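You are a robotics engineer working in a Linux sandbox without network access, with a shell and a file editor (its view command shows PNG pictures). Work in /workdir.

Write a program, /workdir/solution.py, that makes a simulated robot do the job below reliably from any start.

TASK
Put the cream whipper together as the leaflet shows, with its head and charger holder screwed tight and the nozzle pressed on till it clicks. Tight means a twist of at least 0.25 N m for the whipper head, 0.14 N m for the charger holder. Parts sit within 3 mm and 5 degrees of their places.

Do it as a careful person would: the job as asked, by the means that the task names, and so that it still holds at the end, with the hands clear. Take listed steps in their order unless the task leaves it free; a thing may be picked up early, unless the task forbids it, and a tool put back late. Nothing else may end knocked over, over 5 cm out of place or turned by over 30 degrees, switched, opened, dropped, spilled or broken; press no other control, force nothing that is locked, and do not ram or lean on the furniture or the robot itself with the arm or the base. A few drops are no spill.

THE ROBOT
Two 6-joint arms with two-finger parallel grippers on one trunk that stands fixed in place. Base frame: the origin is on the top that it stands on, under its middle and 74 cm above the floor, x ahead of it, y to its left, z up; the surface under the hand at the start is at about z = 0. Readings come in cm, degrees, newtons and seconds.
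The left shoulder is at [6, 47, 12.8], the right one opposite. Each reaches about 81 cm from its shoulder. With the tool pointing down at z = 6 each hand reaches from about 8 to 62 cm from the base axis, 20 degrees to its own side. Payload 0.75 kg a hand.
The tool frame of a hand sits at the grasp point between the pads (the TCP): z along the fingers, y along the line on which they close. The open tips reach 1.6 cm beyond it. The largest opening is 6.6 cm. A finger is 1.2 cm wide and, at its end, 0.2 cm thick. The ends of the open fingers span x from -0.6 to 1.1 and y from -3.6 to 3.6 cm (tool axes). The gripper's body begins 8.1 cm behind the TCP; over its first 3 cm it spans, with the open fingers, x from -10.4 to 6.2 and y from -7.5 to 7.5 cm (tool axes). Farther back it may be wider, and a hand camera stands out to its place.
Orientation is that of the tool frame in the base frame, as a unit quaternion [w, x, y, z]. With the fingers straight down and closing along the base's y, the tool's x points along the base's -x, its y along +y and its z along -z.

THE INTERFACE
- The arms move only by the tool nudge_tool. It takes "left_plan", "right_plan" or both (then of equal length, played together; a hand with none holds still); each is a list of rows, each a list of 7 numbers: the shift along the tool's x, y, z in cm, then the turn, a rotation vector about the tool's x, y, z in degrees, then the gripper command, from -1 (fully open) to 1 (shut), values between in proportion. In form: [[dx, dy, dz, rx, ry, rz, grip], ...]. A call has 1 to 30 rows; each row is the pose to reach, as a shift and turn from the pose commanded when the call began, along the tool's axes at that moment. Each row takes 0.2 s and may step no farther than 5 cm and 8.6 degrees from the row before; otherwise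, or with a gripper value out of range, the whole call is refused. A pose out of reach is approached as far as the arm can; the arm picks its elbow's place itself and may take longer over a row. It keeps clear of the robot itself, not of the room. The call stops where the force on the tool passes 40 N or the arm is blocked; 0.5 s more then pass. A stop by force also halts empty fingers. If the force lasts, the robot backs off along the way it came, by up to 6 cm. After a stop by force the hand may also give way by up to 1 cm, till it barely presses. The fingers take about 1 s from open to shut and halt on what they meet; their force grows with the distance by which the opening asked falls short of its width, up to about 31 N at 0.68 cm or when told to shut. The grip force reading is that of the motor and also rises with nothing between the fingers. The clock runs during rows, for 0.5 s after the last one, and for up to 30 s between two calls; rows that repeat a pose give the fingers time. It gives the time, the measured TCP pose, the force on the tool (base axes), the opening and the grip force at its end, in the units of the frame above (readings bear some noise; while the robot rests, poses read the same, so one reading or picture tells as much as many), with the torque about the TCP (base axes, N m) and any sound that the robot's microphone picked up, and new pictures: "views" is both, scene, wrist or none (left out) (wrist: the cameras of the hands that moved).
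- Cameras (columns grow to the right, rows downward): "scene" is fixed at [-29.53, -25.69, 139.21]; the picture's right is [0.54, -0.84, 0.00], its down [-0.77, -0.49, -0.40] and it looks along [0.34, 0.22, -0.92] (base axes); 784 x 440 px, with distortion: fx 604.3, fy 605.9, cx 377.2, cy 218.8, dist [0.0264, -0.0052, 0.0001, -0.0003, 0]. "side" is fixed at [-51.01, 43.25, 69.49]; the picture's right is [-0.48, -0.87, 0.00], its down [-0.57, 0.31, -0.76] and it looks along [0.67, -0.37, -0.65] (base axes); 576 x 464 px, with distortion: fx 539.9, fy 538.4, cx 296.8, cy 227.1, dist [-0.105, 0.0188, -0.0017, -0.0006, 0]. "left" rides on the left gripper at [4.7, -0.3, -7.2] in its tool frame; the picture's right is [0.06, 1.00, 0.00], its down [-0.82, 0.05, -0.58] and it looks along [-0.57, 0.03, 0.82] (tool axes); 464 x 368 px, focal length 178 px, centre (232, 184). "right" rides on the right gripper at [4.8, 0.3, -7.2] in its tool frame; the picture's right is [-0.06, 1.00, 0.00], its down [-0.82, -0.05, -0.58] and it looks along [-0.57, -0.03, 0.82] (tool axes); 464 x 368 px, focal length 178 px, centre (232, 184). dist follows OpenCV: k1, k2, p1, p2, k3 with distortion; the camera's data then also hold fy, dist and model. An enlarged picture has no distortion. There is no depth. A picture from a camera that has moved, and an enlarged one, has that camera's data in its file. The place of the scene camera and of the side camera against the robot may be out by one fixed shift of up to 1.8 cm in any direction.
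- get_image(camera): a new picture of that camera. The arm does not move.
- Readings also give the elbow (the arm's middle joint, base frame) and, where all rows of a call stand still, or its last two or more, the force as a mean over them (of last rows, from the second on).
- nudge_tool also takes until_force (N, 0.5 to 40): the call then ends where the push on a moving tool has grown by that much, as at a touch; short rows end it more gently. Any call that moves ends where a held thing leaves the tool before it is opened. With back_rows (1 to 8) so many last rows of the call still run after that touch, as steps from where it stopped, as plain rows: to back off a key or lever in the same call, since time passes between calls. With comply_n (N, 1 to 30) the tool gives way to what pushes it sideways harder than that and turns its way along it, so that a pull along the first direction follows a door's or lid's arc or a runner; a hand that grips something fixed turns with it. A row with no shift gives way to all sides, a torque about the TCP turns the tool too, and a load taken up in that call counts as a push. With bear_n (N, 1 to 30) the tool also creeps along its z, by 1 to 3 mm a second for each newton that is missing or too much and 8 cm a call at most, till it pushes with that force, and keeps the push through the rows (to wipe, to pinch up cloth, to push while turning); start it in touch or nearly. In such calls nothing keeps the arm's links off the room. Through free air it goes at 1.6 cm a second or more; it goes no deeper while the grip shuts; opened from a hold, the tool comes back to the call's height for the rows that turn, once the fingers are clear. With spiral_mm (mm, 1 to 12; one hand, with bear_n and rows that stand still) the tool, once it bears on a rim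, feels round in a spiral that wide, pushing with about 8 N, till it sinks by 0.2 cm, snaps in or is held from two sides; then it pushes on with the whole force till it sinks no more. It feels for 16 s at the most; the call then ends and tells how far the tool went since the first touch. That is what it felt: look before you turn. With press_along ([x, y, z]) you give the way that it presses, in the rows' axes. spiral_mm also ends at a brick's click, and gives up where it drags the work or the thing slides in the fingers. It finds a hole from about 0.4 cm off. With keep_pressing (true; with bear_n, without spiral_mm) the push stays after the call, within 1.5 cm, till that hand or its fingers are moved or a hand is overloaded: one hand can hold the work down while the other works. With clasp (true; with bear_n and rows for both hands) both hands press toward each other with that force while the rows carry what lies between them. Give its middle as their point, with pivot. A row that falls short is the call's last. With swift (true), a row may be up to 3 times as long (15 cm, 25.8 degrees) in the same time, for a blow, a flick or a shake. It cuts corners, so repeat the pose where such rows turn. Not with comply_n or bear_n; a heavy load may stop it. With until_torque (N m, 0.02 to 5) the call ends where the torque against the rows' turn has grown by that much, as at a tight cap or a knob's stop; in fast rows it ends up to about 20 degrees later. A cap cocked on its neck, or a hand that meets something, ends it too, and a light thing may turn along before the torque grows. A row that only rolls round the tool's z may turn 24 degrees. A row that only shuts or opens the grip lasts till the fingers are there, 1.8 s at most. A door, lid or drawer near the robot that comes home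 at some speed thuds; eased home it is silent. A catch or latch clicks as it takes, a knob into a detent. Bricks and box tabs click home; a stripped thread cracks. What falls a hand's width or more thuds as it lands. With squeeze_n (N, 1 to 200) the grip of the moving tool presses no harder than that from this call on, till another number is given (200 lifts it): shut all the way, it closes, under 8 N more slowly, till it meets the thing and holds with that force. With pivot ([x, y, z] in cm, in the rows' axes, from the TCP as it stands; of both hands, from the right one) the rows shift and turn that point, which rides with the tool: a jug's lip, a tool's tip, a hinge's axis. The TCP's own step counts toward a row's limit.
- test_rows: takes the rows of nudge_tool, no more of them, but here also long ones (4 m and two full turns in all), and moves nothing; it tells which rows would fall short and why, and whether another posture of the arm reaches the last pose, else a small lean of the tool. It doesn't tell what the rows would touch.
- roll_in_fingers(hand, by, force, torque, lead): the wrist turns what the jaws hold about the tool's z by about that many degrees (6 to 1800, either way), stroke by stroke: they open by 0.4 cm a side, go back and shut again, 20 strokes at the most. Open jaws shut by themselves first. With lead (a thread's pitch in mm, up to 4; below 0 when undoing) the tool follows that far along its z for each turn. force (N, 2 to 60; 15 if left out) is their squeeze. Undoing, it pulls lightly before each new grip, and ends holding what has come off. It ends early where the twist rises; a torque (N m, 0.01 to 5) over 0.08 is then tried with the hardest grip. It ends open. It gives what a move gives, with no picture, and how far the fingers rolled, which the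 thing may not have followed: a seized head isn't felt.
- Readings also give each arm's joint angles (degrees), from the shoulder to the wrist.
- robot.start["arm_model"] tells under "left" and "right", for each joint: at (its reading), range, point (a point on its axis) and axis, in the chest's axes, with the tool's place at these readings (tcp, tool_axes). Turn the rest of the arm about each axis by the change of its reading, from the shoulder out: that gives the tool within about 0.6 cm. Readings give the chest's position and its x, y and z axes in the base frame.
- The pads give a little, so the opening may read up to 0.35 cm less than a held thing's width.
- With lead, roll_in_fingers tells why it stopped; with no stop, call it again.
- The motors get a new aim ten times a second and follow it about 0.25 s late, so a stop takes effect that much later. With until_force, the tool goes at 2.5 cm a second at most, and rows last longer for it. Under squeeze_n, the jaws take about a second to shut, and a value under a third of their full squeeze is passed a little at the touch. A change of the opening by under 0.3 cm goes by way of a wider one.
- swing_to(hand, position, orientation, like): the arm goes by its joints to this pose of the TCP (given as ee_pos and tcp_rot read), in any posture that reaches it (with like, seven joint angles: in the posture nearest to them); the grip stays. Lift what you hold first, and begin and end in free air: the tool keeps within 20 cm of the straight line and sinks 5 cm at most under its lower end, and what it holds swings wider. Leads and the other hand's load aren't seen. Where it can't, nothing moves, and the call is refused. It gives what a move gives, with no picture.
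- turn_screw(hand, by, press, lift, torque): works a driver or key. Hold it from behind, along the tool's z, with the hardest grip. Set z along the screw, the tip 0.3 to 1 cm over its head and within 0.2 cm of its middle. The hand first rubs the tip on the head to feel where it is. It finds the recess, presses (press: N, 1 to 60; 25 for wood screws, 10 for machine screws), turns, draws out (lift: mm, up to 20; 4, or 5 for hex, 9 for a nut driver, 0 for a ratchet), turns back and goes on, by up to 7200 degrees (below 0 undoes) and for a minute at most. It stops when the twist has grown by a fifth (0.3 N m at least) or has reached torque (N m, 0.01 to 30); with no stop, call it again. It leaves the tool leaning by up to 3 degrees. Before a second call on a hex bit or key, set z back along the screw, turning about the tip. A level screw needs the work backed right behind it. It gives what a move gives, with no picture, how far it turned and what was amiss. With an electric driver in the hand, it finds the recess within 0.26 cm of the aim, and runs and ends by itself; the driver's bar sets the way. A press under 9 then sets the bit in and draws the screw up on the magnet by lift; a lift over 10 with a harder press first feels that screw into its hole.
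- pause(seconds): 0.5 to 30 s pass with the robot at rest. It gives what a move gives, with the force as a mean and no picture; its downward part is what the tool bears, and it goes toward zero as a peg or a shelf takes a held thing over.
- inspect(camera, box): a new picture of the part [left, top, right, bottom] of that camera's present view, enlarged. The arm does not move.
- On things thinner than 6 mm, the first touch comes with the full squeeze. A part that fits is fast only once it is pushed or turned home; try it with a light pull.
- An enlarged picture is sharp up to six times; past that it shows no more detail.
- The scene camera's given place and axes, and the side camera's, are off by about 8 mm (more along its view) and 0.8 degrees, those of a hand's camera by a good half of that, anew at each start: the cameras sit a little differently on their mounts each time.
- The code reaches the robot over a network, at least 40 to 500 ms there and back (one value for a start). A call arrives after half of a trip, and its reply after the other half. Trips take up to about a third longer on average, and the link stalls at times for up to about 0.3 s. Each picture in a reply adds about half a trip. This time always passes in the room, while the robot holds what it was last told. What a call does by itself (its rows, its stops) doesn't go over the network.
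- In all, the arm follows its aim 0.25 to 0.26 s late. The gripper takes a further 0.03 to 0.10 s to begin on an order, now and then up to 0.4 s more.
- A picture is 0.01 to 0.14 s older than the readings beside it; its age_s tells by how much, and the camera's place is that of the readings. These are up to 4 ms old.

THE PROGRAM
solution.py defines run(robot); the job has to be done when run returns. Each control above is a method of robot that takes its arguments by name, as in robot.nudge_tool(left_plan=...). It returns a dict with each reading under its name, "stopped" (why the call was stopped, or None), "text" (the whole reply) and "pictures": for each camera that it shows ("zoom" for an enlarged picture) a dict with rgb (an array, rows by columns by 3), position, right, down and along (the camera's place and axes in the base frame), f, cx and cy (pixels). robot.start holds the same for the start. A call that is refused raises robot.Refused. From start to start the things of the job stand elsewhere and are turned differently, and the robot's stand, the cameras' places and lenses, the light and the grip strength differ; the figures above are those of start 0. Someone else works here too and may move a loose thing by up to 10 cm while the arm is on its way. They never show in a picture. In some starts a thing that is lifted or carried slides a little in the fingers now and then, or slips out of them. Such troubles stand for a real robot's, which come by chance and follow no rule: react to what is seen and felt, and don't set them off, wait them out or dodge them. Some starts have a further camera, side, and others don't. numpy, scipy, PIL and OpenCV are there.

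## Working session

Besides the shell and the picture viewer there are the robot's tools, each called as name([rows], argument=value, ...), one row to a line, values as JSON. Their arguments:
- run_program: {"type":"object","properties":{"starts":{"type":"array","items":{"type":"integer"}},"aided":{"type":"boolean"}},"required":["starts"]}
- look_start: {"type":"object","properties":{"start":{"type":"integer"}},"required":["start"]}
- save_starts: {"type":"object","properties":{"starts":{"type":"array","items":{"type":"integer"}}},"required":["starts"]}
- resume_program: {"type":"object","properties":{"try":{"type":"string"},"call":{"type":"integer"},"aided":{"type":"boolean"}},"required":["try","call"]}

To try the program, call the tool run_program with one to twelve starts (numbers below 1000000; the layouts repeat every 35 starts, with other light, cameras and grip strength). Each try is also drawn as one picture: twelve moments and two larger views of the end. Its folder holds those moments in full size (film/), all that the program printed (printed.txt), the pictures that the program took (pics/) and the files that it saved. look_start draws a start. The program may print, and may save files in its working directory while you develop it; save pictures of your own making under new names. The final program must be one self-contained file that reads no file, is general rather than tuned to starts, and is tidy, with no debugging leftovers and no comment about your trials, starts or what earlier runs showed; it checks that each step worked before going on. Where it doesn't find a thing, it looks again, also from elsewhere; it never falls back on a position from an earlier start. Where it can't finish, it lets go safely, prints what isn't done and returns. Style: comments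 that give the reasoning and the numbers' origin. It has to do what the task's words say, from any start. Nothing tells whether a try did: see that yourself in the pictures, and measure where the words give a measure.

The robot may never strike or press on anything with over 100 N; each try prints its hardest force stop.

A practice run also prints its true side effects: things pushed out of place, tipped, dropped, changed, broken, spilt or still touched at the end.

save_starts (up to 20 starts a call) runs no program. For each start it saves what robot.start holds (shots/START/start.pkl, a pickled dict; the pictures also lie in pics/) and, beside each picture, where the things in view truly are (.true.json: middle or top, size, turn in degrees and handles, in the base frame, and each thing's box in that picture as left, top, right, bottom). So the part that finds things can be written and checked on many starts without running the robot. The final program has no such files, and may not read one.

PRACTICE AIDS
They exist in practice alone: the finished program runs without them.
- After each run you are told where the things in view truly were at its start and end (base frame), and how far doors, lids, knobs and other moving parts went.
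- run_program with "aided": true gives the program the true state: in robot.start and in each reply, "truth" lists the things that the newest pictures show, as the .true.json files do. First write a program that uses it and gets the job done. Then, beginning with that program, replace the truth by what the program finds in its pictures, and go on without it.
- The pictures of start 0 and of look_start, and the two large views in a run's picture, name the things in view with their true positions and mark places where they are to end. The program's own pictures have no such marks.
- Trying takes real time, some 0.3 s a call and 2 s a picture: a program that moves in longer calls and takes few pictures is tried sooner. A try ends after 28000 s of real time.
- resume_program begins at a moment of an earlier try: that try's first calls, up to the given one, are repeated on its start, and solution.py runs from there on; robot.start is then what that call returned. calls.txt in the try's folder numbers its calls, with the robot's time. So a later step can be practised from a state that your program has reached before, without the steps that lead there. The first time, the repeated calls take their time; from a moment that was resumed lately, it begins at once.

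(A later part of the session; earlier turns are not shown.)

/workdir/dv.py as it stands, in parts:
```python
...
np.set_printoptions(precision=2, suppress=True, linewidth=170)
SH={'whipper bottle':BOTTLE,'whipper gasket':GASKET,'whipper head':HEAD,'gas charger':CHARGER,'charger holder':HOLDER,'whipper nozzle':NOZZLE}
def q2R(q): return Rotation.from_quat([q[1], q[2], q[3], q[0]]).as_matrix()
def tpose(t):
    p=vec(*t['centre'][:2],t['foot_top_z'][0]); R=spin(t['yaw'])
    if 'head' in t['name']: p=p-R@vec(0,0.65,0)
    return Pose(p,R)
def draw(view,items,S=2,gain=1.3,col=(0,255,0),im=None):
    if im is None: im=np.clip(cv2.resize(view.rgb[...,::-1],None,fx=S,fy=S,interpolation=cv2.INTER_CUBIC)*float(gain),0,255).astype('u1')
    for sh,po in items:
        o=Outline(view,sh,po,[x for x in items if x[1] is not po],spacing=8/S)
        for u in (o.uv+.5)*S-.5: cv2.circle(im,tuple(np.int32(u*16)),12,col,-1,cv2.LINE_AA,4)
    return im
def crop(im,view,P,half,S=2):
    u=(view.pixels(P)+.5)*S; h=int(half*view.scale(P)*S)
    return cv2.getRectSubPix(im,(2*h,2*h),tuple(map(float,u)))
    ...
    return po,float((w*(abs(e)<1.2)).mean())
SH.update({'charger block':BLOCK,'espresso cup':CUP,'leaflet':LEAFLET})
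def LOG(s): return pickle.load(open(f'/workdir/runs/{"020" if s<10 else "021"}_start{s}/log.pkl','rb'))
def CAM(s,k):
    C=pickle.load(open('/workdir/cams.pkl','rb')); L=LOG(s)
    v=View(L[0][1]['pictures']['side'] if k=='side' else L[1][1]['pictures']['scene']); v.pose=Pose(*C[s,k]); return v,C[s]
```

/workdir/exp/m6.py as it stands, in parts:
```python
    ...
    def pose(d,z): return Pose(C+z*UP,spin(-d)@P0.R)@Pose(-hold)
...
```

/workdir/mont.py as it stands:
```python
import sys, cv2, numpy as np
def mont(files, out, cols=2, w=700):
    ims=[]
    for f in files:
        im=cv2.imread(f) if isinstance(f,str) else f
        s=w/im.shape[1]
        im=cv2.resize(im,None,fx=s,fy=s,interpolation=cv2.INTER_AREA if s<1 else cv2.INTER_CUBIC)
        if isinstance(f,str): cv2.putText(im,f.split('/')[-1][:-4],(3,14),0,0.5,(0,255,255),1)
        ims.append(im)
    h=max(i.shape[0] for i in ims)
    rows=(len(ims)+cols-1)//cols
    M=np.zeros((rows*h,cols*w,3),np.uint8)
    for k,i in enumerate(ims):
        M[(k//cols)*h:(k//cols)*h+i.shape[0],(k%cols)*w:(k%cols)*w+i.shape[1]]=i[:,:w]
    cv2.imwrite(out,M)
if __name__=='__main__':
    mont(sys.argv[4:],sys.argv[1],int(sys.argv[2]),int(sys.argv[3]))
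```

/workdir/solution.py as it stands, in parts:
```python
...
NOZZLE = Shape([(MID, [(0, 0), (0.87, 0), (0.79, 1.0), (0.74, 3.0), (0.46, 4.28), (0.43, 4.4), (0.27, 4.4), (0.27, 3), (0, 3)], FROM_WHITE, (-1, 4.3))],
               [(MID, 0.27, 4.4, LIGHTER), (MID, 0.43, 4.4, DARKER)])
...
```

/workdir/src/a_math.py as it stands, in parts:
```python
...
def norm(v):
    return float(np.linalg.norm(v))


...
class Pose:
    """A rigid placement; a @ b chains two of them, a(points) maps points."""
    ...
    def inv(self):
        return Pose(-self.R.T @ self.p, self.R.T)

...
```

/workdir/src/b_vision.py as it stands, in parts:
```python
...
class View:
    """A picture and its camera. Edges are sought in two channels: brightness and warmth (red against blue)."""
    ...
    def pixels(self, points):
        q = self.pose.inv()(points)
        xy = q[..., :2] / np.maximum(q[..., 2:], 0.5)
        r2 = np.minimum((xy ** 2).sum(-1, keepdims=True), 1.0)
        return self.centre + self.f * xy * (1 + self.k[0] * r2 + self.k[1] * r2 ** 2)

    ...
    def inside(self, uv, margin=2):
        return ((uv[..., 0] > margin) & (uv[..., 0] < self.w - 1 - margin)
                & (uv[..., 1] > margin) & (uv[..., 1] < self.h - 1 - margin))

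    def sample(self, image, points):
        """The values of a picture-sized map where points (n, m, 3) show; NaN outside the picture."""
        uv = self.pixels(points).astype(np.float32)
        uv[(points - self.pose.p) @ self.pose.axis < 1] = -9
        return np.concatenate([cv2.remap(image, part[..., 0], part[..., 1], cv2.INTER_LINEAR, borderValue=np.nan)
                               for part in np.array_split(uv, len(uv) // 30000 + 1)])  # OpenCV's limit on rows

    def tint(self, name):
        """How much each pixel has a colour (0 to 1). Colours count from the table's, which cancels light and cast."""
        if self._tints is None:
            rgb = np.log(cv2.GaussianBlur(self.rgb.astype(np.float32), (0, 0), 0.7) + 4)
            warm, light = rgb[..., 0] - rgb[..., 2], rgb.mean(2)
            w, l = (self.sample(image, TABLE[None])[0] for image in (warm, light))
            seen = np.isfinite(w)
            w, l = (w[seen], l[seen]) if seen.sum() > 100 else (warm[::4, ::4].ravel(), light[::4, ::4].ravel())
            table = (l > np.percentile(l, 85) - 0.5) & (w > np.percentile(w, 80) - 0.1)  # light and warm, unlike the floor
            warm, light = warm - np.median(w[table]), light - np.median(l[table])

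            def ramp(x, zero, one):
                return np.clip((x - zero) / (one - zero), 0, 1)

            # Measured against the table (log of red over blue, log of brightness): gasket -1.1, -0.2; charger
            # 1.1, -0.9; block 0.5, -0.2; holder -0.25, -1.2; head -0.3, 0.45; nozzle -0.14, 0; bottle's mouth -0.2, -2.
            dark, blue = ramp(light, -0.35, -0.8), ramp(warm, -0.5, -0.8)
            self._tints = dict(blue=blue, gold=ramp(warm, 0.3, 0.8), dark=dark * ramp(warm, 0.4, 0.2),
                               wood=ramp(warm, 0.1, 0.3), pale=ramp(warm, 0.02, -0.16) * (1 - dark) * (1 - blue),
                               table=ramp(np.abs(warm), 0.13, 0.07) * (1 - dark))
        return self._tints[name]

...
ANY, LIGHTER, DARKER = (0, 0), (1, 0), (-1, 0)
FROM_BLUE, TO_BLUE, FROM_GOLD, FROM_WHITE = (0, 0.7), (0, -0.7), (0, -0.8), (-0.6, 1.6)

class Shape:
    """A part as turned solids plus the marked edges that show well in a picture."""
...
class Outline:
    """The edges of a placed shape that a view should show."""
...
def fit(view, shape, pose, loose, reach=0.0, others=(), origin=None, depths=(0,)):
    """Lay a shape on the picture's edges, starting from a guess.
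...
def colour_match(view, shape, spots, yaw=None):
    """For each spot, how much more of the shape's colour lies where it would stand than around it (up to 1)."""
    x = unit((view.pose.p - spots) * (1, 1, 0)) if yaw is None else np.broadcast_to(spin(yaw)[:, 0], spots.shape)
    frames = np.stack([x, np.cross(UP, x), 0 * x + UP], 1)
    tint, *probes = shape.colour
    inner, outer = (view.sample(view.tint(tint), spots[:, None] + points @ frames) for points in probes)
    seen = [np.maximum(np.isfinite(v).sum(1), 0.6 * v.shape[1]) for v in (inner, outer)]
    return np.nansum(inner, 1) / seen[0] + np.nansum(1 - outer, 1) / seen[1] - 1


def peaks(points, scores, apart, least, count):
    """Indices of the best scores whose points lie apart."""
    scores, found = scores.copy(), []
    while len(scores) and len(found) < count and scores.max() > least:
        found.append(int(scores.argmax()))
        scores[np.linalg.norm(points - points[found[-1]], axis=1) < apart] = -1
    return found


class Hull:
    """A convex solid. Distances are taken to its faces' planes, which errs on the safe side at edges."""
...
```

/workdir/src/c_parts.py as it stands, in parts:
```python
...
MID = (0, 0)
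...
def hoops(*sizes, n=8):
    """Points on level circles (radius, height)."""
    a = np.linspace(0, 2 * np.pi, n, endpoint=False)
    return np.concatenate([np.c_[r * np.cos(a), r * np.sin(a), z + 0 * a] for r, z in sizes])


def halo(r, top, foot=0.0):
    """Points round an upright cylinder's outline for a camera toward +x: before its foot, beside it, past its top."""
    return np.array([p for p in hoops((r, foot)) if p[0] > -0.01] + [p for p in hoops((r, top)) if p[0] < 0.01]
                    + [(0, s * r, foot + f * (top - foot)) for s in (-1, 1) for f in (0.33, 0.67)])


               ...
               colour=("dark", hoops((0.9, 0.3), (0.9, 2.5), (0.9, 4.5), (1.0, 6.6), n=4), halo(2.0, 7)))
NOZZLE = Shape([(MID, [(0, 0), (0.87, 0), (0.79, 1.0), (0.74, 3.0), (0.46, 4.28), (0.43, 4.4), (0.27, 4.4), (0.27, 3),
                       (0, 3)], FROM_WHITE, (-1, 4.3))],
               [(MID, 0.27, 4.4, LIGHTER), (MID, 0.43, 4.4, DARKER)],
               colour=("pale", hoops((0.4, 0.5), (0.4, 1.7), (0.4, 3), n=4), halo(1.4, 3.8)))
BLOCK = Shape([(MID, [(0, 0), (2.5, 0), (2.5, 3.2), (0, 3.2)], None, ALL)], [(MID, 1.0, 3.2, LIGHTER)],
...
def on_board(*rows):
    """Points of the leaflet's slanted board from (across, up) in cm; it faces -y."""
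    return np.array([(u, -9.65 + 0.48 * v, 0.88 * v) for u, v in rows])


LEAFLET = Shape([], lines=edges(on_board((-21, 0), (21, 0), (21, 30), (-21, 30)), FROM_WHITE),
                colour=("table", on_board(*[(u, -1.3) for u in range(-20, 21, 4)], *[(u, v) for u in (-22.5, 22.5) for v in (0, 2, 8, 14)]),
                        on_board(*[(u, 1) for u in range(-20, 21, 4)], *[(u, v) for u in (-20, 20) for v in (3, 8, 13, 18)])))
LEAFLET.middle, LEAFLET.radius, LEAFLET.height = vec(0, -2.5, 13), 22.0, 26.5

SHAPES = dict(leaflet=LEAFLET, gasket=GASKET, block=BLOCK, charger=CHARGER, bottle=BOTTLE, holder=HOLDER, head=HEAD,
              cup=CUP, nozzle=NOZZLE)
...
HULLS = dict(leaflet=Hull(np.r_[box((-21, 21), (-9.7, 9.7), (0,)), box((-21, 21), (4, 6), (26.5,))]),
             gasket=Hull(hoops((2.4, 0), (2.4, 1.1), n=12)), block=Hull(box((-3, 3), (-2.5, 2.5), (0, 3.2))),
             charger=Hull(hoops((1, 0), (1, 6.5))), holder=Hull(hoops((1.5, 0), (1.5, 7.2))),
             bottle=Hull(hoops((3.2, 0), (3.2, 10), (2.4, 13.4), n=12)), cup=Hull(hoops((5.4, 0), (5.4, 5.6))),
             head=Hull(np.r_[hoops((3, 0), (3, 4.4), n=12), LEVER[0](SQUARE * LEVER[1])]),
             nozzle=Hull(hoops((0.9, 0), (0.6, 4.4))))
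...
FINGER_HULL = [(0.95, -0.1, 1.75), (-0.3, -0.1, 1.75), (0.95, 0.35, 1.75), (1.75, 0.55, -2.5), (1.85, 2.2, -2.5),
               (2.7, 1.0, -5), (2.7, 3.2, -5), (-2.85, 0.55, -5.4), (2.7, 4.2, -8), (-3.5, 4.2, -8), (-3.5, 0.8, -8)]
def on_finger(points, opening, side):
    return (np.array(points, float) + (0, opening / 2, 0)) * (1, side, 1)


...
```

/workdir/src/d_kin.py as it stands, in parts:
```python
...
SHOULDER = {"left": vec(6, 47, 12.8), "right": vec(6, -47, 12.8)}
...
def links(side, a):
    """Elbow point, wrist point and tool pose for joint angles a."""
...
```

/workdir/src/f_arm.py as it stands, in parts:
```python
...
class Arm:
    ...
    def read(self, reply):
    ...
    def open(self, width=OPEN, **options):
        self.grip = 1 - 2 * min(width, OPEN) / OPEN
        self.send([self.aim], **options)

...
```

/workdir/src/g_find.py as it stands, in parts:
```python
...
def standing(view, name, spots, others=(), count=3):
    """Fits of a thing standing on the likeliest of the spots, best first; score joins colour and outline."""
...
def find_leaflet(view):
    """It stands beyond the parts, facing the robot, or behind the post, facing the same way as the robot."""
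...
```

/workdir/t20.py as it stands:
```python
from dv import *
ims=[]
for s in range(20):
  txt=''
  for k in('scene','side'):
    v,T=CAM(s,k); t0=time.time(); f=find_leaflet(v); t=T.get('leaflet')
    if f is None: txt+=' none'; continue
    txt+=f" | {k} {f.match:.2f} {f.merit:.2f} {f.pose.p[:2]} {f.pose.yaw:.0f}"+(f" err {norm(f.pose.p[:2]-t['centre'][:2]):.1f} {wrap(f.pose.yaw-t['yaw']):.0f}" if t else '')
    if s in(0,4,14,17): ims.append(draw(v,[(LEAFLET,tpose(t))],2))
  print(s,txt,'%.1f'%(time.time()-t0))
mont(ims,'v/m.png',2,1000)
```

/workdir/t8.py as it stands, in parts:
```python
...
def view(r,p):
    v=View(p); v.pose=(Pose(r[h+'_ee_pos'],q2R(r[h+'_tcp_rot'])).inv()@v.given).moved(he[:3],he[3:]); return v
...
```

View /workdir/v/m.png

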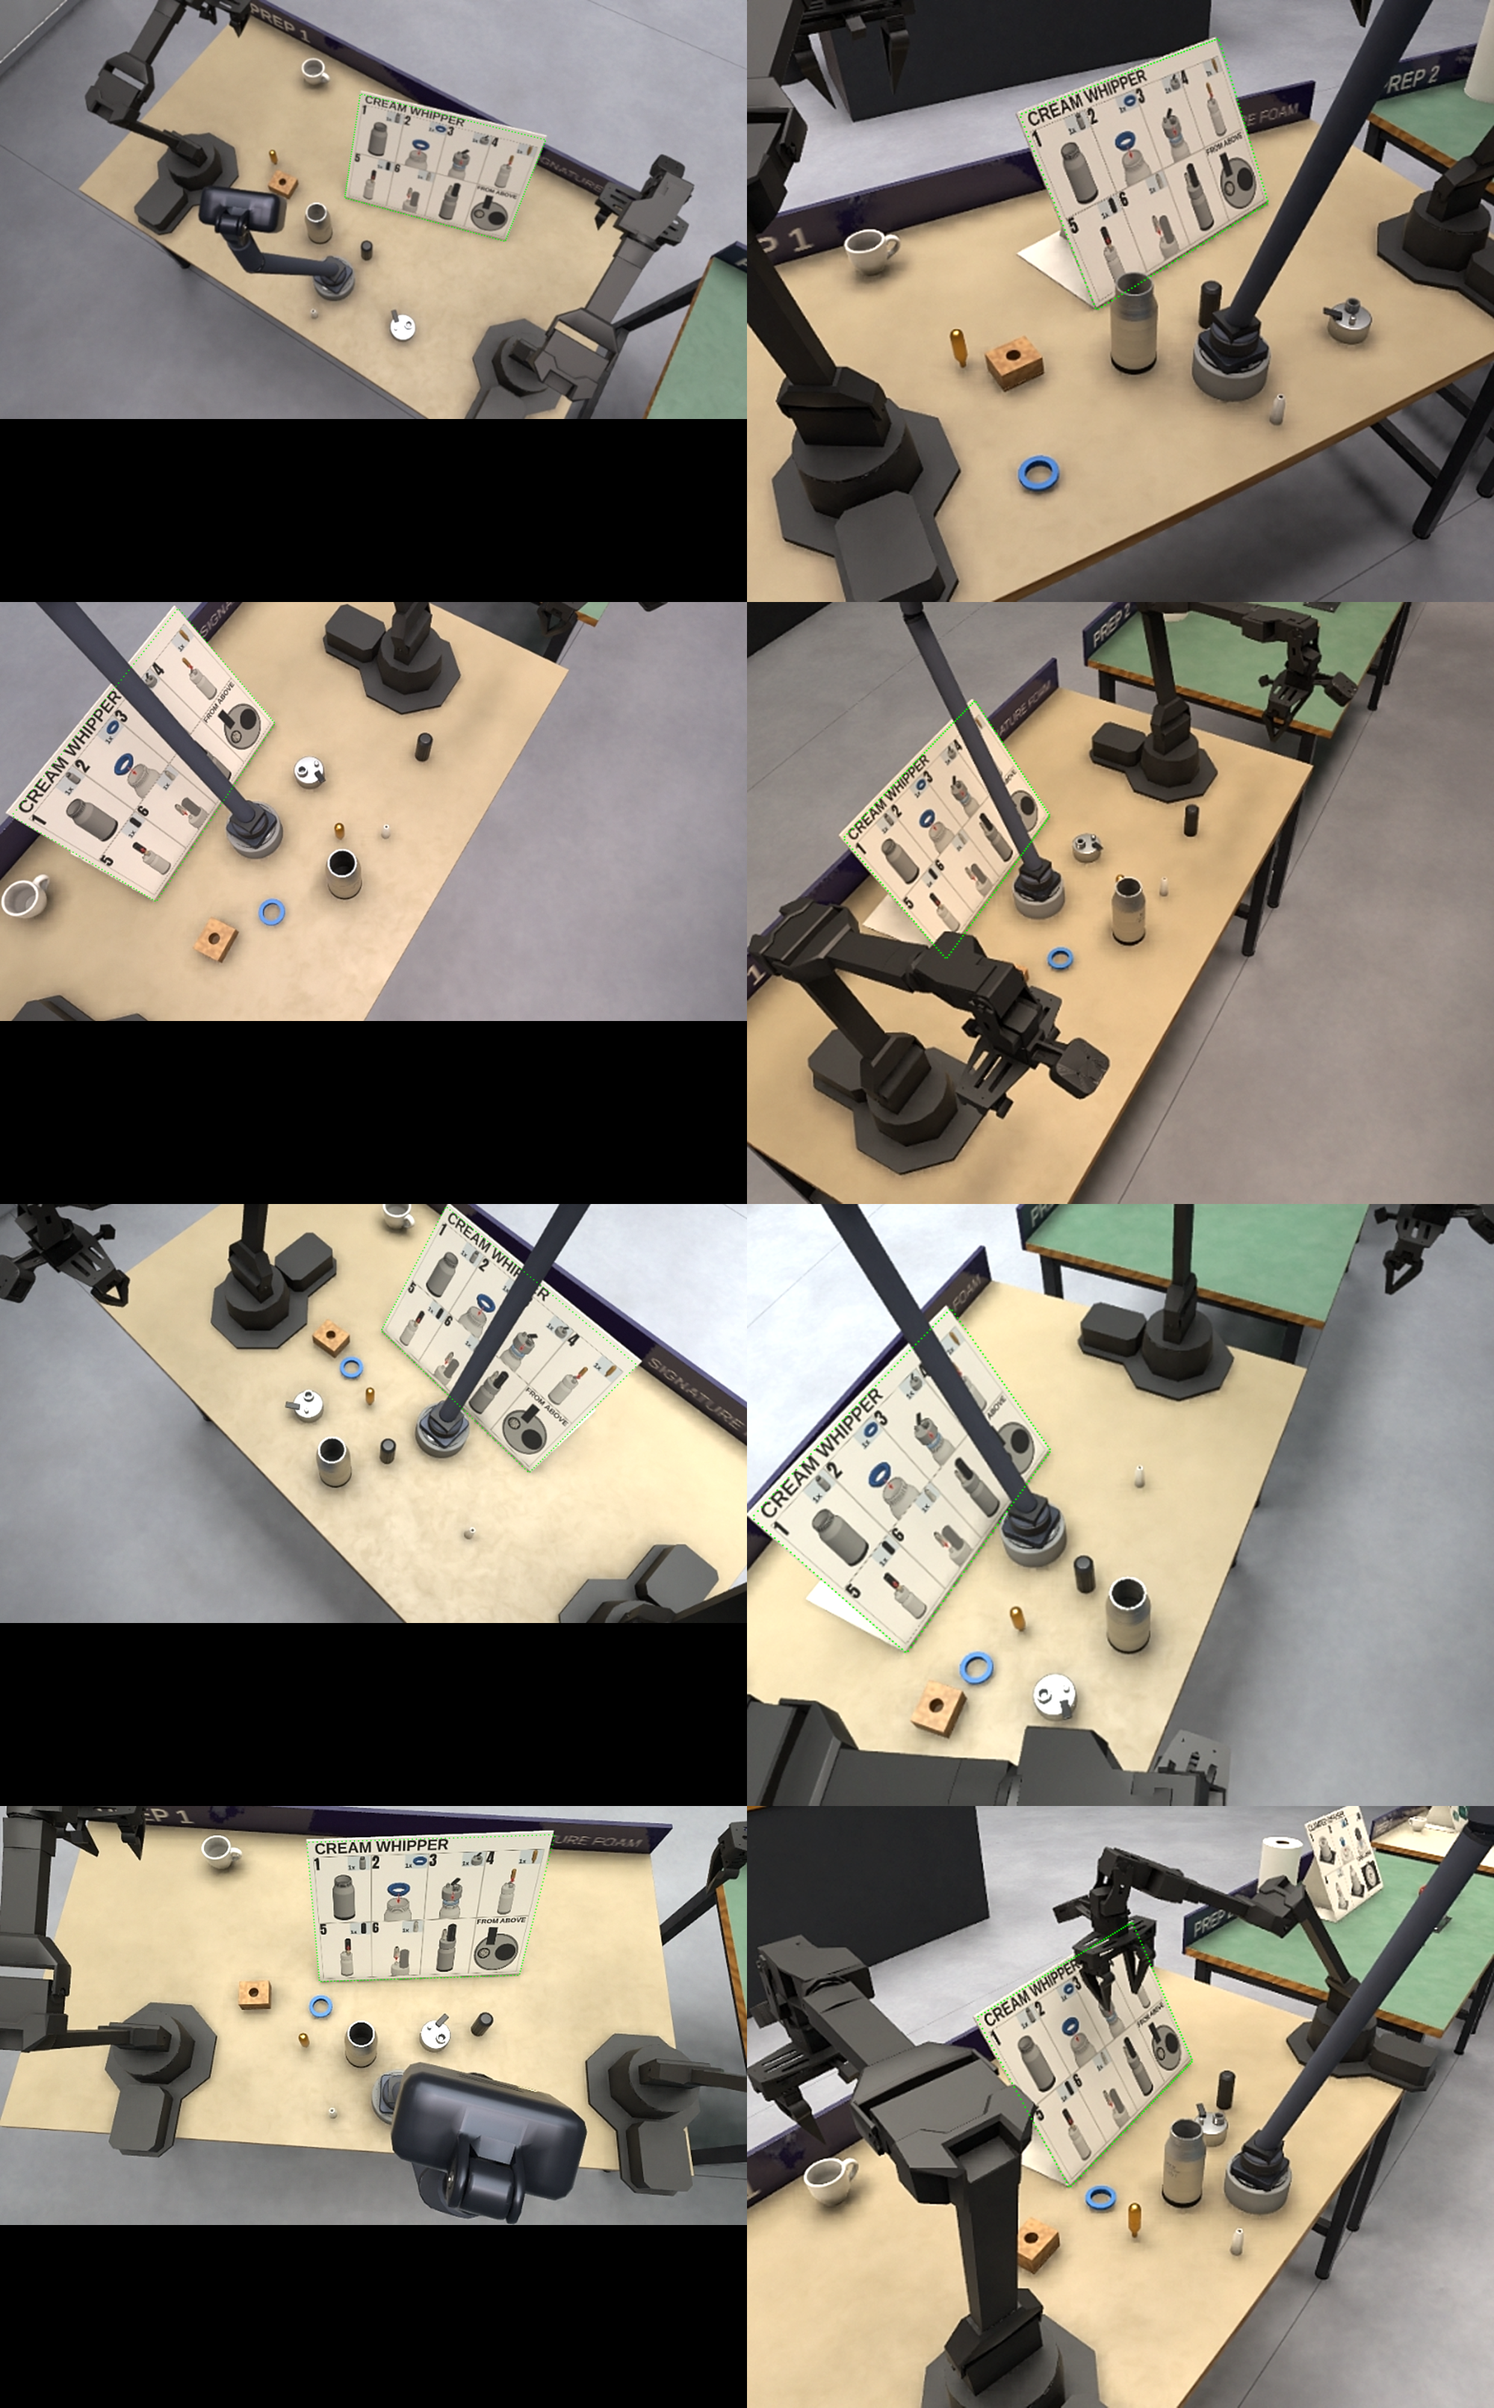

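```bash
cd /workdir && cat > t22.py <<'E'
from dv import *
ims=[]
for s in range(20):
    v,T=CAM(s,'scene'); p=tpose(T['whipper nozzle']); c=p(NOZZLE.middle)
    V=[View(e[1]['pictures']['zoom']) for e in LOG(s) if e[0]=='tile']
    for z in V: z.pose=v.pose@(v.given.inv()@z.given)
    z=min(V,key=lambda z:np.abs((z.pixels(c)-(z.w/2,z.h/2))/(z.w,z.h)).max())
    for w in (v,z):
        a=crop(draw(w,[],2,1.3),w,c,4.5); b=crop(cv2.resize(np.uint8(w.tint('pale')*255),None,fx=2,fy=2),w,c,4.5)
        ims+= [a,cv2.cvtColor(b,cv2.COLOR_GRAY2BGR)]
mont(ims,'v/m.png',12,150)
E
python3 t22.py
```

```text
(no output)
```

View /workdir/v/m.png

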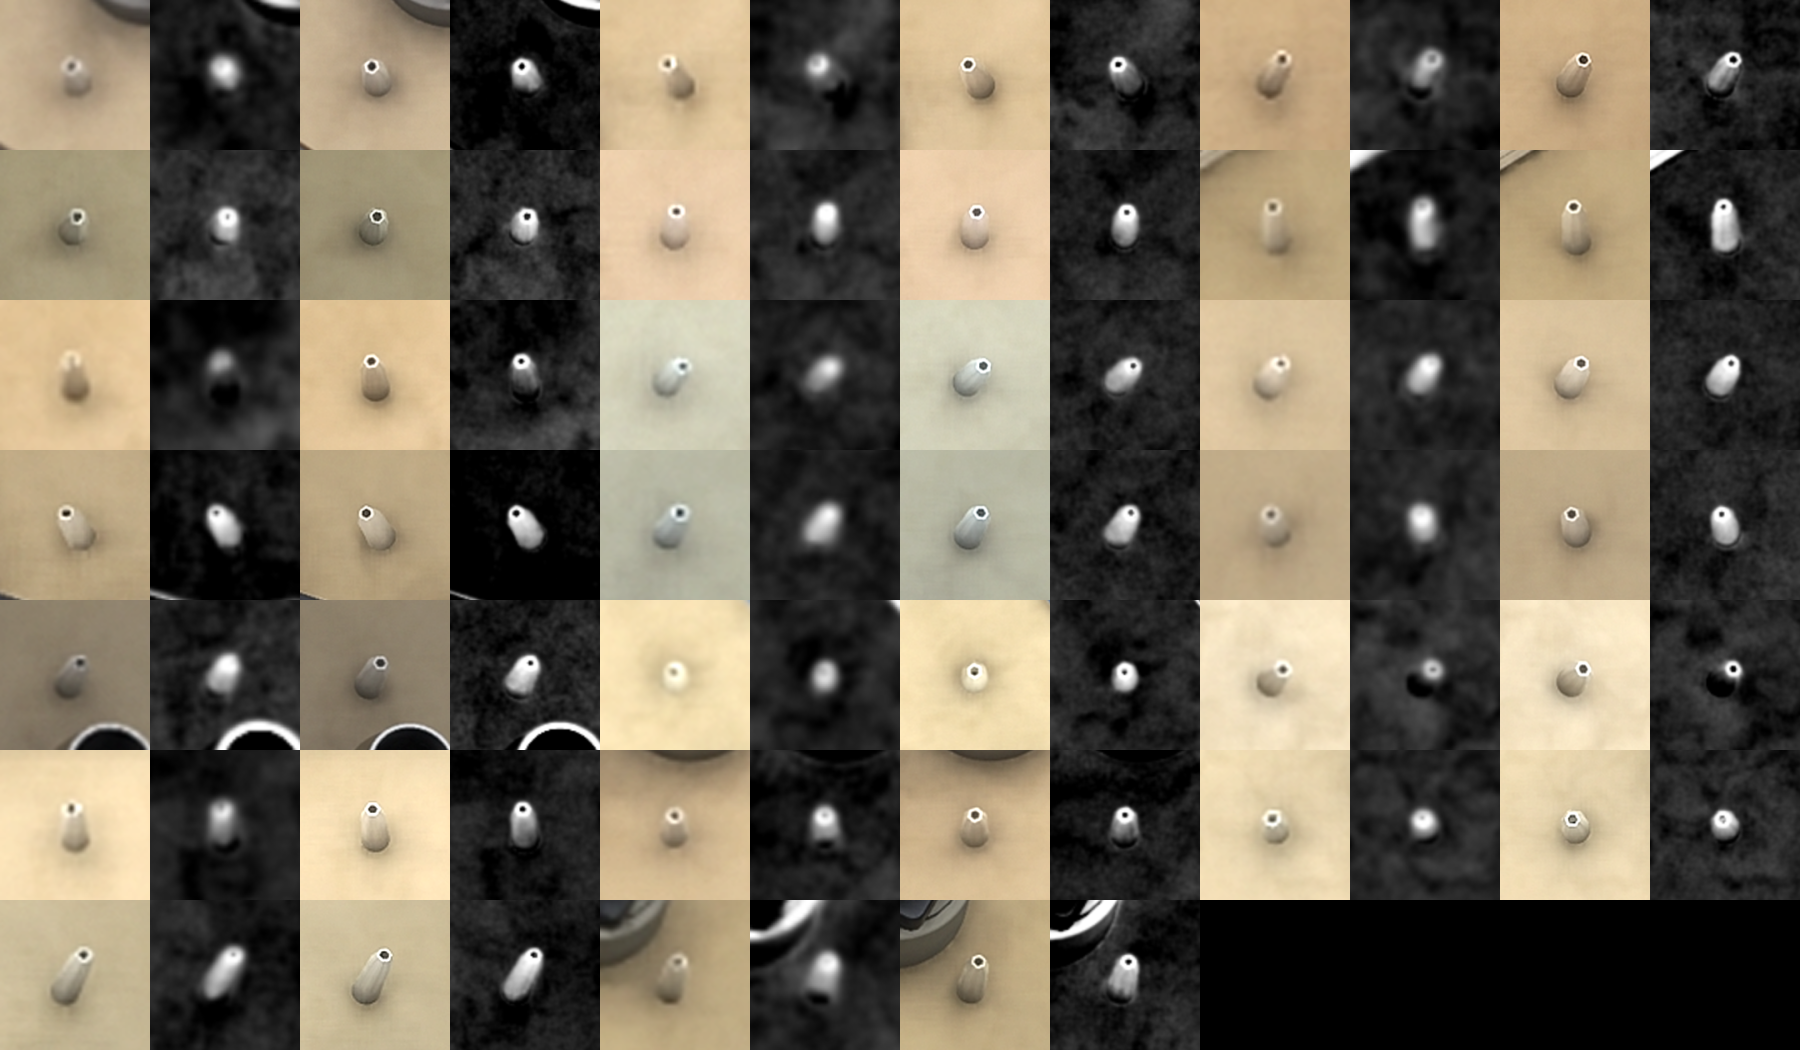

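```bash
cd /workdir && python3 - <<'E'
s=open('src/b_vision.py').read()
old=s[s.index("    tint, *probes = shape.colour"):s.index("def peaks")]
new='''    tint, inner, outer = shape.colour

    def share(image, probes):  # what lies outside the picture counts against, once it is more than a third
        values = view.sample(image, spots[:, None] + probes @ frames)
        return np.nansum(values, 1) / np.maximum(np.isfinite(values).sum(1), 0.67 * len(probes))

    return share(view.tint(tint), inner) + share((1 - view.tint(tint)) * (0.4 + 0.6 * view.tint("table")), outer) - 1


'''
s=s.replace(old,new)
s=s.replace('''pale=ramp(warm, 0.02, -0.16) * (1 - dark) * (1 - blue),''','''pale=ramp(warm, -0.01, -0.14) * (1 - dark) * (1 - blue),''')
s=s.replace('''table=ramp(np.abs(warm), 0.13, 0.07) * (1 - dark))''','''paper=ramp(warm, -0.03, -0.1) * (1 - dark), table=ramp(np.abs(warm), 0.13, 0.07) * (1 - dark))''')
open('src/b_vision.py','w').write(s)
s=open('src/c_parts.py').read()
s=s.replace('''hoops((0.4, 0.5), (0.4, 1.7), (0.4, 3), n=4), halo(1.4, 3.8))''','''hoops((0.4, 2.2), (0.4, 3.2), (0.4, 4.2), n=4), halo(1.5, 3.8))''')
old=s[s.index('                colour=("table"'):s.index("LEAFLET.middle")]
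s=s.replace(old,'''                colour=("paper", on_board(*[(u, 1) for u in range(-20, 21, 4)], *[(u, v) for u in (-20, 20) for v in (3, 8, 13, 18)]),
                        on_board(*[(u, -1.3) for u in range(-20, 21, 4)], *[(u, v) for u in (-22.5, 22.5) for v in (0, 1, 2, 8, 12)])))
''')
open('src/c_parts.py','w').write(s)
E
python3 t20.py | cut -c1-150 | sed -n '3p;9p;13p;14p;15p;16p'
cat > t23.py <<'E'
from dv import *
import copy
PR=[(0, 0), (0.87, 0), (0.79, 1.0),(0.77,2), (0.74, 3.0), (0.46, 4.28), (0.43, 4.4), (0.27, 4.4), (0.27, 3),(0, 3)]
RG=[(MID, 0.27, 4.4, LIGHTER), (MID, 0.43, 4.4, DARKER)]
VAR={'old':NOZZLE,'warm':Shape([(MID,PR,(0,2.2),(-1,4.3))],RG),'any':Shape([(MID,PR,ANY,(-1,4.3))],RG),
 'split1':Shape([(MID,PR,(1,1.5),(-1,1.1)),(MID,PR,(0,2.2),(0.9,3.1)),(MID,PR,(-.6,1.6),(2.9,4.3))],RG),
 'split2':Shape([(MID,PR,(1.5,1.5),(-1,2.1)),(MID,PR,(-.6,2),(1.9,4.3))],RG)}
D=[]
for s in range(20):
    v,T=CAM(s,'scene'); p=tpose(T['whipper nozzle']); c=p(NOZZLE.middle)
    V=[View(e[1]['pictures']['zoom']) for e in LOG(s) if e[0]=='tile']
    for z in V: z.pose=v.pose@(v.given.inv()@z.given)
    z=min(V,key=lambda z:np.abs((z.pixels(c)-(z.w/2,z.h/2))/(z.w,z.h)).max()); D.append((z,p))
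for k,sh in VAR.items():
    F=[fit(z,sh,p,[.6,.6,.15,.5,.5,8],6) for z,p in D]
    print(k,np.array([f.merit for f in F]),'err %.3f'%np.mean([norm((f.pose.p-p.p)[:2]) for f,(z,p) in zip(F,D)]))
E
python3 t23.py
```

```text
2  | scene 0.90 0.55 [-24.61   3.68] 101 | side 0.74 0.36 [-24.87   3.67] 101 0.4
8  | scene 1.00 0.73 [39.22 -4.21] -106 err 0.2 0 | side 0.66 0.30 [-20.02  24.13] 90 err 65.5 -164 0.4
12  | scene 0.71 0.34 [-21.98  13.85] 81 err 0.8 -0 | side 0.41 0.07 [-12.96  15.37] 114 err 9.1 33 0.4
13  | scene 0.87 0.29 [-19.05  -4.97] 83 err 0.3 0 | side 0.76 0.41 [-19.32  -5.28] 83 err 0.6 0 0.4
14  | scene 0.88 0.42 [-17.33  -3.12] 88 err 0.3 1 | side 0.85 0.52 [-17.26  -3.05] 87 err 0.3 0 0.4
15  | scene 0.97 0.51 [46.87 10.13] -91 err 0.3 0 | side 0.62 0.28 [-19.83  16.89] 90 err 66.8 -179 0.4
old [0.55 0.38 0.39 0.5  0.47 0.46 0.34 0.47 0.58 0.6  0.53 0.55 0.49 0.43 0.38 0.39 0.53 0.52 0.38 0.47] err 0.094
warm [0.56 0.42 0.39 0.5  0.49 0.55 0.37 0.49 0.58 0.63 0.54 0.54 0.56 0.41 0.37 0.46 0.51 0.48 0.49 0.49] err 0.099
any [0.55 0.44 0.54 0.6  0.45 0.45 0.46 0.48 0.6  0.62 0.53 0.6  0.51 0.47 0.48 0.44 0.52 0.57 0.49 0.48] err 0.062
split1 [0.64 0.52 0.5  0.66 0.6  0.57 0.48 0.6  0.69 0.68 0.63 0.64 0.63 0.48 0.48 0.55 0.61 0.6  0.58 0.59] err 0.063
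split2 [0.62 0.54 0.56 0.64 0.59 0.53 0.54 0.58 0.65 0.63 0.63 0.64 0.58 0.43 0.54 0.55 0.61 0.58 0.59 0.59] err 0.062
```

```bash
cd /workdir && python3 - <<'E'
s=open('src/b_vision.py').read()
s=s.replace('''paper=ramp(warm, -0.03, -0.1) * (1 - dark)''','''paper=ramp(warm, -0.02, -0.08) * (1 - dark)''')
s=s.replace('''FROM_BLUE, TO_BLUE, FROM_GOLD, FROM_WHITE = (0, 0.7), (0, -0.7), (0, -0.8), (-0.6, 1.6)''','''FROM_BLUE, TO_BLUE, FROM_GOLD, FROM_WHITE, FROM_GREY = (0, 0.7), (0, -0.7), (0, -0.8), (-0.6, 2), (1.5, 1.5)''')
open('src/b_vision.py','w').write(s)
s=open('src/c_parts.py').read()
old=s[s.index('NOZZLE = Shape'):s.index("               [(MID, 0.27, 4.4, LIGHTER)")]
s=s.replace(old,'''NOZZLE = Shape([(MID, [(0, 0), (0.87, 0), (0.79, 1.0), (0.77, 2), (0.77, 2.1), (0, 2.1)], FROM_GREY, (-1, 2)),
                (MID, [(0, 1.9), (0.77, 1.9), (0.77, 2), (0.74, 3.0), (0.46, 4.28), (0.43, 4.4), (0.27, 4.4), (0.27, 3), (0, 3)],
                 FROM_WHITE, (2, 4.3))],
''')
open('src/c_parts.py','w').write(s)
E
cat > t21.py <<'E'
from dv import *
import sys
KEY={'gasket':'whipper gasket','block':'charger block','charger':'gas charger','bottle':'whipper bottle','holder':'charger holder','head':'whipper head','cup':'espresso cup','nozzle':'whipper nozzle'}
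POLE=Hull(np.r_[hoops((2.2,0))+(-1,0,10),hoops((2.2,0))+(-15.5,0,54)]); BASE=Hull(hoops((4.8,0),(4.8,4),(3.8,10),n=12))
G={n:[] for n in KEY}; B={n:[] for n in KEY}; kind=sys.argv[1]; ims=[]
for s in range(20):
  v0,T=CAM(s,'scene'); lf=find_leaflet(v0); L=LOG(s); tol=1.6
  if kind in('scene','side'): V=[CAM(s,kind)[0]]
  elif kind=='tile':
    V=[View(e[1]['pictures']['zoom']) for e in L if e[0]=='tile'][::2]
    for z in V: z.pose=v0.pose@(v0.given.inv()@z.given)
  else:
    V=[]; tol=6
    for e in L:
        if e[0] in SHOULDER:
            v=View(e[1]['pictures'][e[0]]); v.covers=[(Hull(on_finger(FINGER_HULL,6.6,q)),links(e[0],e[2])[2]) for q in(1,-1)]; V.append(v)
  for v in V:
    v.covers+=[(HULLS['leaflet'],lf.pose),(POLE,Pose()),(BASE,Pose())]
    for n,key in KEY.items():
        t=T.get(key)
        if t is None: continue
        sp=SPOTS
        if kind!='hand':
          for m,k2 in KEY.items():
            if m!=n and k2 in T and m not in('cup','nozzle'): sp=sp[np.linalg.norm(sp-tpose(T[k2]).p,axis=1)>SHAPES[m].radius+SHAPES[n].radius-.5]
        F=standing(v,n,sp); p=tpose(t)
        good=[f for f in F if norm(f.pose.p-p.p)<tol]; bad=[f for f in F if norm(f.pose.p-p.p)>=tol]
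        o=Outline(v,SHAPES[n],p)
        if len(o)/o.total>.9 and v.inside(v.pixels(p(SHAPES[n].middle)),35): G[n].append((good[0].score,good[0].match,good[0].merit) if good else (0,0,0))
        if bad: B[n].append((bad[0].score,bad[0].match,bad[0].merit))
        if bad and bad[0].score>(.25 if n in('holder','block') else .15): ims.append(crop(draw(v,[(SHAPES[n],bad[0].pose)],2),v,bad[0].pose(SHAPES[n].middle),7)); ims[-1]=cv2.resize(ims[-1],(160,160)); cv2.putText(ims[-1],f'{s}{n} {bad[0].score:.2f}',(2,12),0,.45,(0,255,255))
for n in KEY:
    g=np.array(sorted(G[n])).reshape(-1,3); b=np.array(sorted(B[n])[::-1]).reshape(-1,3)
    print(kind,n,len(g),'true',g[:5,0],'med',np.median(g,0) if len(g) else '','false',b[:3].tolist() and b[:3].round(2).tolist())
if ims: mont(ims[:48],f'v/m_{kind}.png',12,160)
E
(python3 t21.py scene; python3 t21.py side) > v/a.txt & (python3 t21.py hand; python3 t21.py tile) > v/b.txt; wait; cat v/a.txt v/b.txt
```

```text
scene gasket 20 true [0.   0.49 0.57 0.63 0.65] med [0.81 0.89 0.89] false []
scene block 19 true [0.   0.44 0.46 0.48 0.49] med [0.61 0.88 0.69] false [[0.35, 0.85, 0.42], [0.31, 0.78, 0.4], [0.25, 0.61, 0.41]]
scene charger 20 true [0.31 0.36 0.36 0.37 0.38] med [0.44 0.71 0.58] false []
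scene bottle 20 true [0.22 0.31 0.31 0.32 0.33] med [0.37 0.9  0.4 ] false [[0.14, 0.71, 0.19], [0.1, 0.7, 0.14], [0.09, 0.66, 0.14]]
scene holder 20 true [0.6  0.68 0.71 0.72 0.72] med [0.75 0.91 0.85] false [[0.21, 0.56, 0.38], [0.2, 0.48, 0.43], [0.19, 0.54, 0.36]]
scene head 20 true [0.35 0.38 0.39 0.48 0.49] med [0.51 0.86 0.6 ] false [[0.09, 0.52, 0.21], [0.08, 0.5, 0.2], [0.08, 0.48, 0.16]]
scene cup 8 true [0. 0. 0. 0. 0.] med [0. 0. 0.] false [[0.09, 0.32, 0.29], [0.07, 0.46, 0.16], [0.07, 0.5, 0.15]]
scene nozzle 20 true [0.   0.15 0.16 0.16 0.18] med [0.27 0.83 0.33] false [[0.14, 0.5, 0.41], [0.14, 0.57, 0.24], [0.13, 0.57, 0.23]]
side gasket 19 true [0.   0.43 0.45 0.49 0.5 ] med [0.68 0.76 0.84] false []
side block 20 true [0.   0.   0.   0.26 0.42] med [0.66 0.95 0.71] false [[0.37, 0.85, 0.43], [0.35, 0.86, 0.41], [0.35, 0.81, 0.43]]
side charger 19 true [0.   0.   0.36 0.44 0.47] med [0.53 0.88 0.64] false [[0.18, 0.47, 0.38], [0.15, 0.48, 0.31]]
side bottle 16 true [0. 0. 0. 0. 0.] med [0.38 0.76 0.46] false [[0.11, 0.71, 0.15], [0.08, 0.8, 0.11], [0.08, 0.79, 0.11]]
side holder 17 true [0.   0.55 0.59 0.62 0.66] med [0.71 0.97 0.73] false [[0.28, 0.64, 0.44], [0.26, 0.57, 0.46], [0.24, 0.57, 0.43]]
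side head 18 true [0.21 0.25 0.25 0.27 0.3 ] med [0.35 0.71 0.51] false [[0.11, 0.59, 0.19], [0.11, 0.56, 0.2], [0.09, 0.69, 0.13]]
side cup 7 true [0 0 0 0 0] med [0. 0. 0.] false [[0.13, 0.63, 0.2], [0.12, 0.54, 0.22], [0.12, 0.63, 0.19]]
side nozzle 20 true [0.17 0.2  0.2  0.2  0.2 ] med [0.28 0.77 0.36] false [[0.14, 0.63, 0.23], [0.11, 0.54, 0.21], [0.11, 0.61, 0.18]]
hand gasket 24 true [0.65 0.68 0.7  0.71 0.73] med [0.82 0.97 0.88] false []
hand block 13 true [0.3  0.42 0.43 0.45 0.5 ] med [0.54 0.88 0.62] false [[0.14, 0.54, 0.32], [0.1, 0.6, 0.17], [0.08, 0.42, 0.19]]
hand charger 18 true [0.3  0.33 0.35 0.35 0.35] med [0.37 0.85 0.48] false []
hand bottle 12 true [0.36 0.37 0.38 0.38 0.38] med [0.45 0.89 0.49] false [[0.09, 0.83, 0.11], [0.07, 0.8, 0.1], [0.07, 0.71, 0.09]]
hand holder 20 true [0.37 0.38 0.51 0.53 0.54] med [0.69 0.95 0.72] false [[0.18, 0.51, 0.36], [0.15, 0.46, 0.33], [0.15, 0.51, 0.33]]
hand head 19 true [0.18 0.28 0.29 0.33 0.34] med [0.47 0.8  0.57] false [[0.08, 0.51, 0.16], [0.08, 0.53, 0.15], [0.07, 0.53, 0.14]]
hand cup 6 true [0.   0.   0.07 0.23 0.33] med [0.15 0.45 0.33] false [[0.2, 0.6, 0.33], [0.16, 0.75, 0.21], [0.16, 0.66, 0.24]]
hand nozzle 13 true [0.16 0.22 0.25 0.27 0.28] med [0.31 0.81 0.42] false [[0.18, 0.55, 0.33], [0.16, 0.63, 0.29], [0.16, 0.58, 0.28]]
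tile gasket 30 true [0.   0.86 0.86 0.88 0.89] med [0.92 1.   0.92] false [[0.01, 0.22, 0.06]]
tile block 27 true [0.   0.   0.48 0.49 0.62] med [0.71 0.94 0.78] false [[0.35, 0.84, 0.42], [0.34, 0.84, 0.41], [0.29, 0.81, 0.37]]
tile charger 36 true [0.41 0.43 0.48 0.48 0.48] med [0.54 0.85 0.64] false []
tile bottle 25 true [0.45 0.45 0.68 0.68 0.69] med [0.78 0.95 0.83] false [[0.1, 0.75, 0.13], [0.08, 0.62, 0.13], [0.08, 0.75, 0.11]]
tile holder 23 true [0.75 0.75 0.77 0.78 0.78] med [0.85 0.92 0.92] false [[0.23, 0.55, 0.42], [0.18, 0.59, 0.3], [0.18, 0.59, 0.3]]
tile head 31 true [0.46 0.51 0.53 0.55 0.55] med [0.59 0.87 0.69] false [[0.09, 0.56, 0.18], [0.09, 0.56, 0.18], [0.07, 0.53, 0.16]]
tile cup 3 true [0 0 0] med [0. 0. 0.] false [[0.08, 0.52, 0.16], [0.08, 0.53, 0.15], [0.08, 0.4, 0.2]]
tile nozzle 31 true [0.3  0.33 0.34 0.35 0.37] med [0.47 0.82 0.6 ] false [[0.2, 0.57, 0.35], [0.18, 0.58, 0.32], [0.17, 0.63, 0.29]]
```

```bash
cd /workdir && python3 - <<'E'
import cv2,numpy as np,os
I=[cv2.imread(f'v/m_{k}.png') for k in('scene','side','hand','tile') if os.path.exists(f'v/m_{k}.png')]
cv2.imwrite('v/m.png',np.vstack(I))
E
```

```text
(no output)
```

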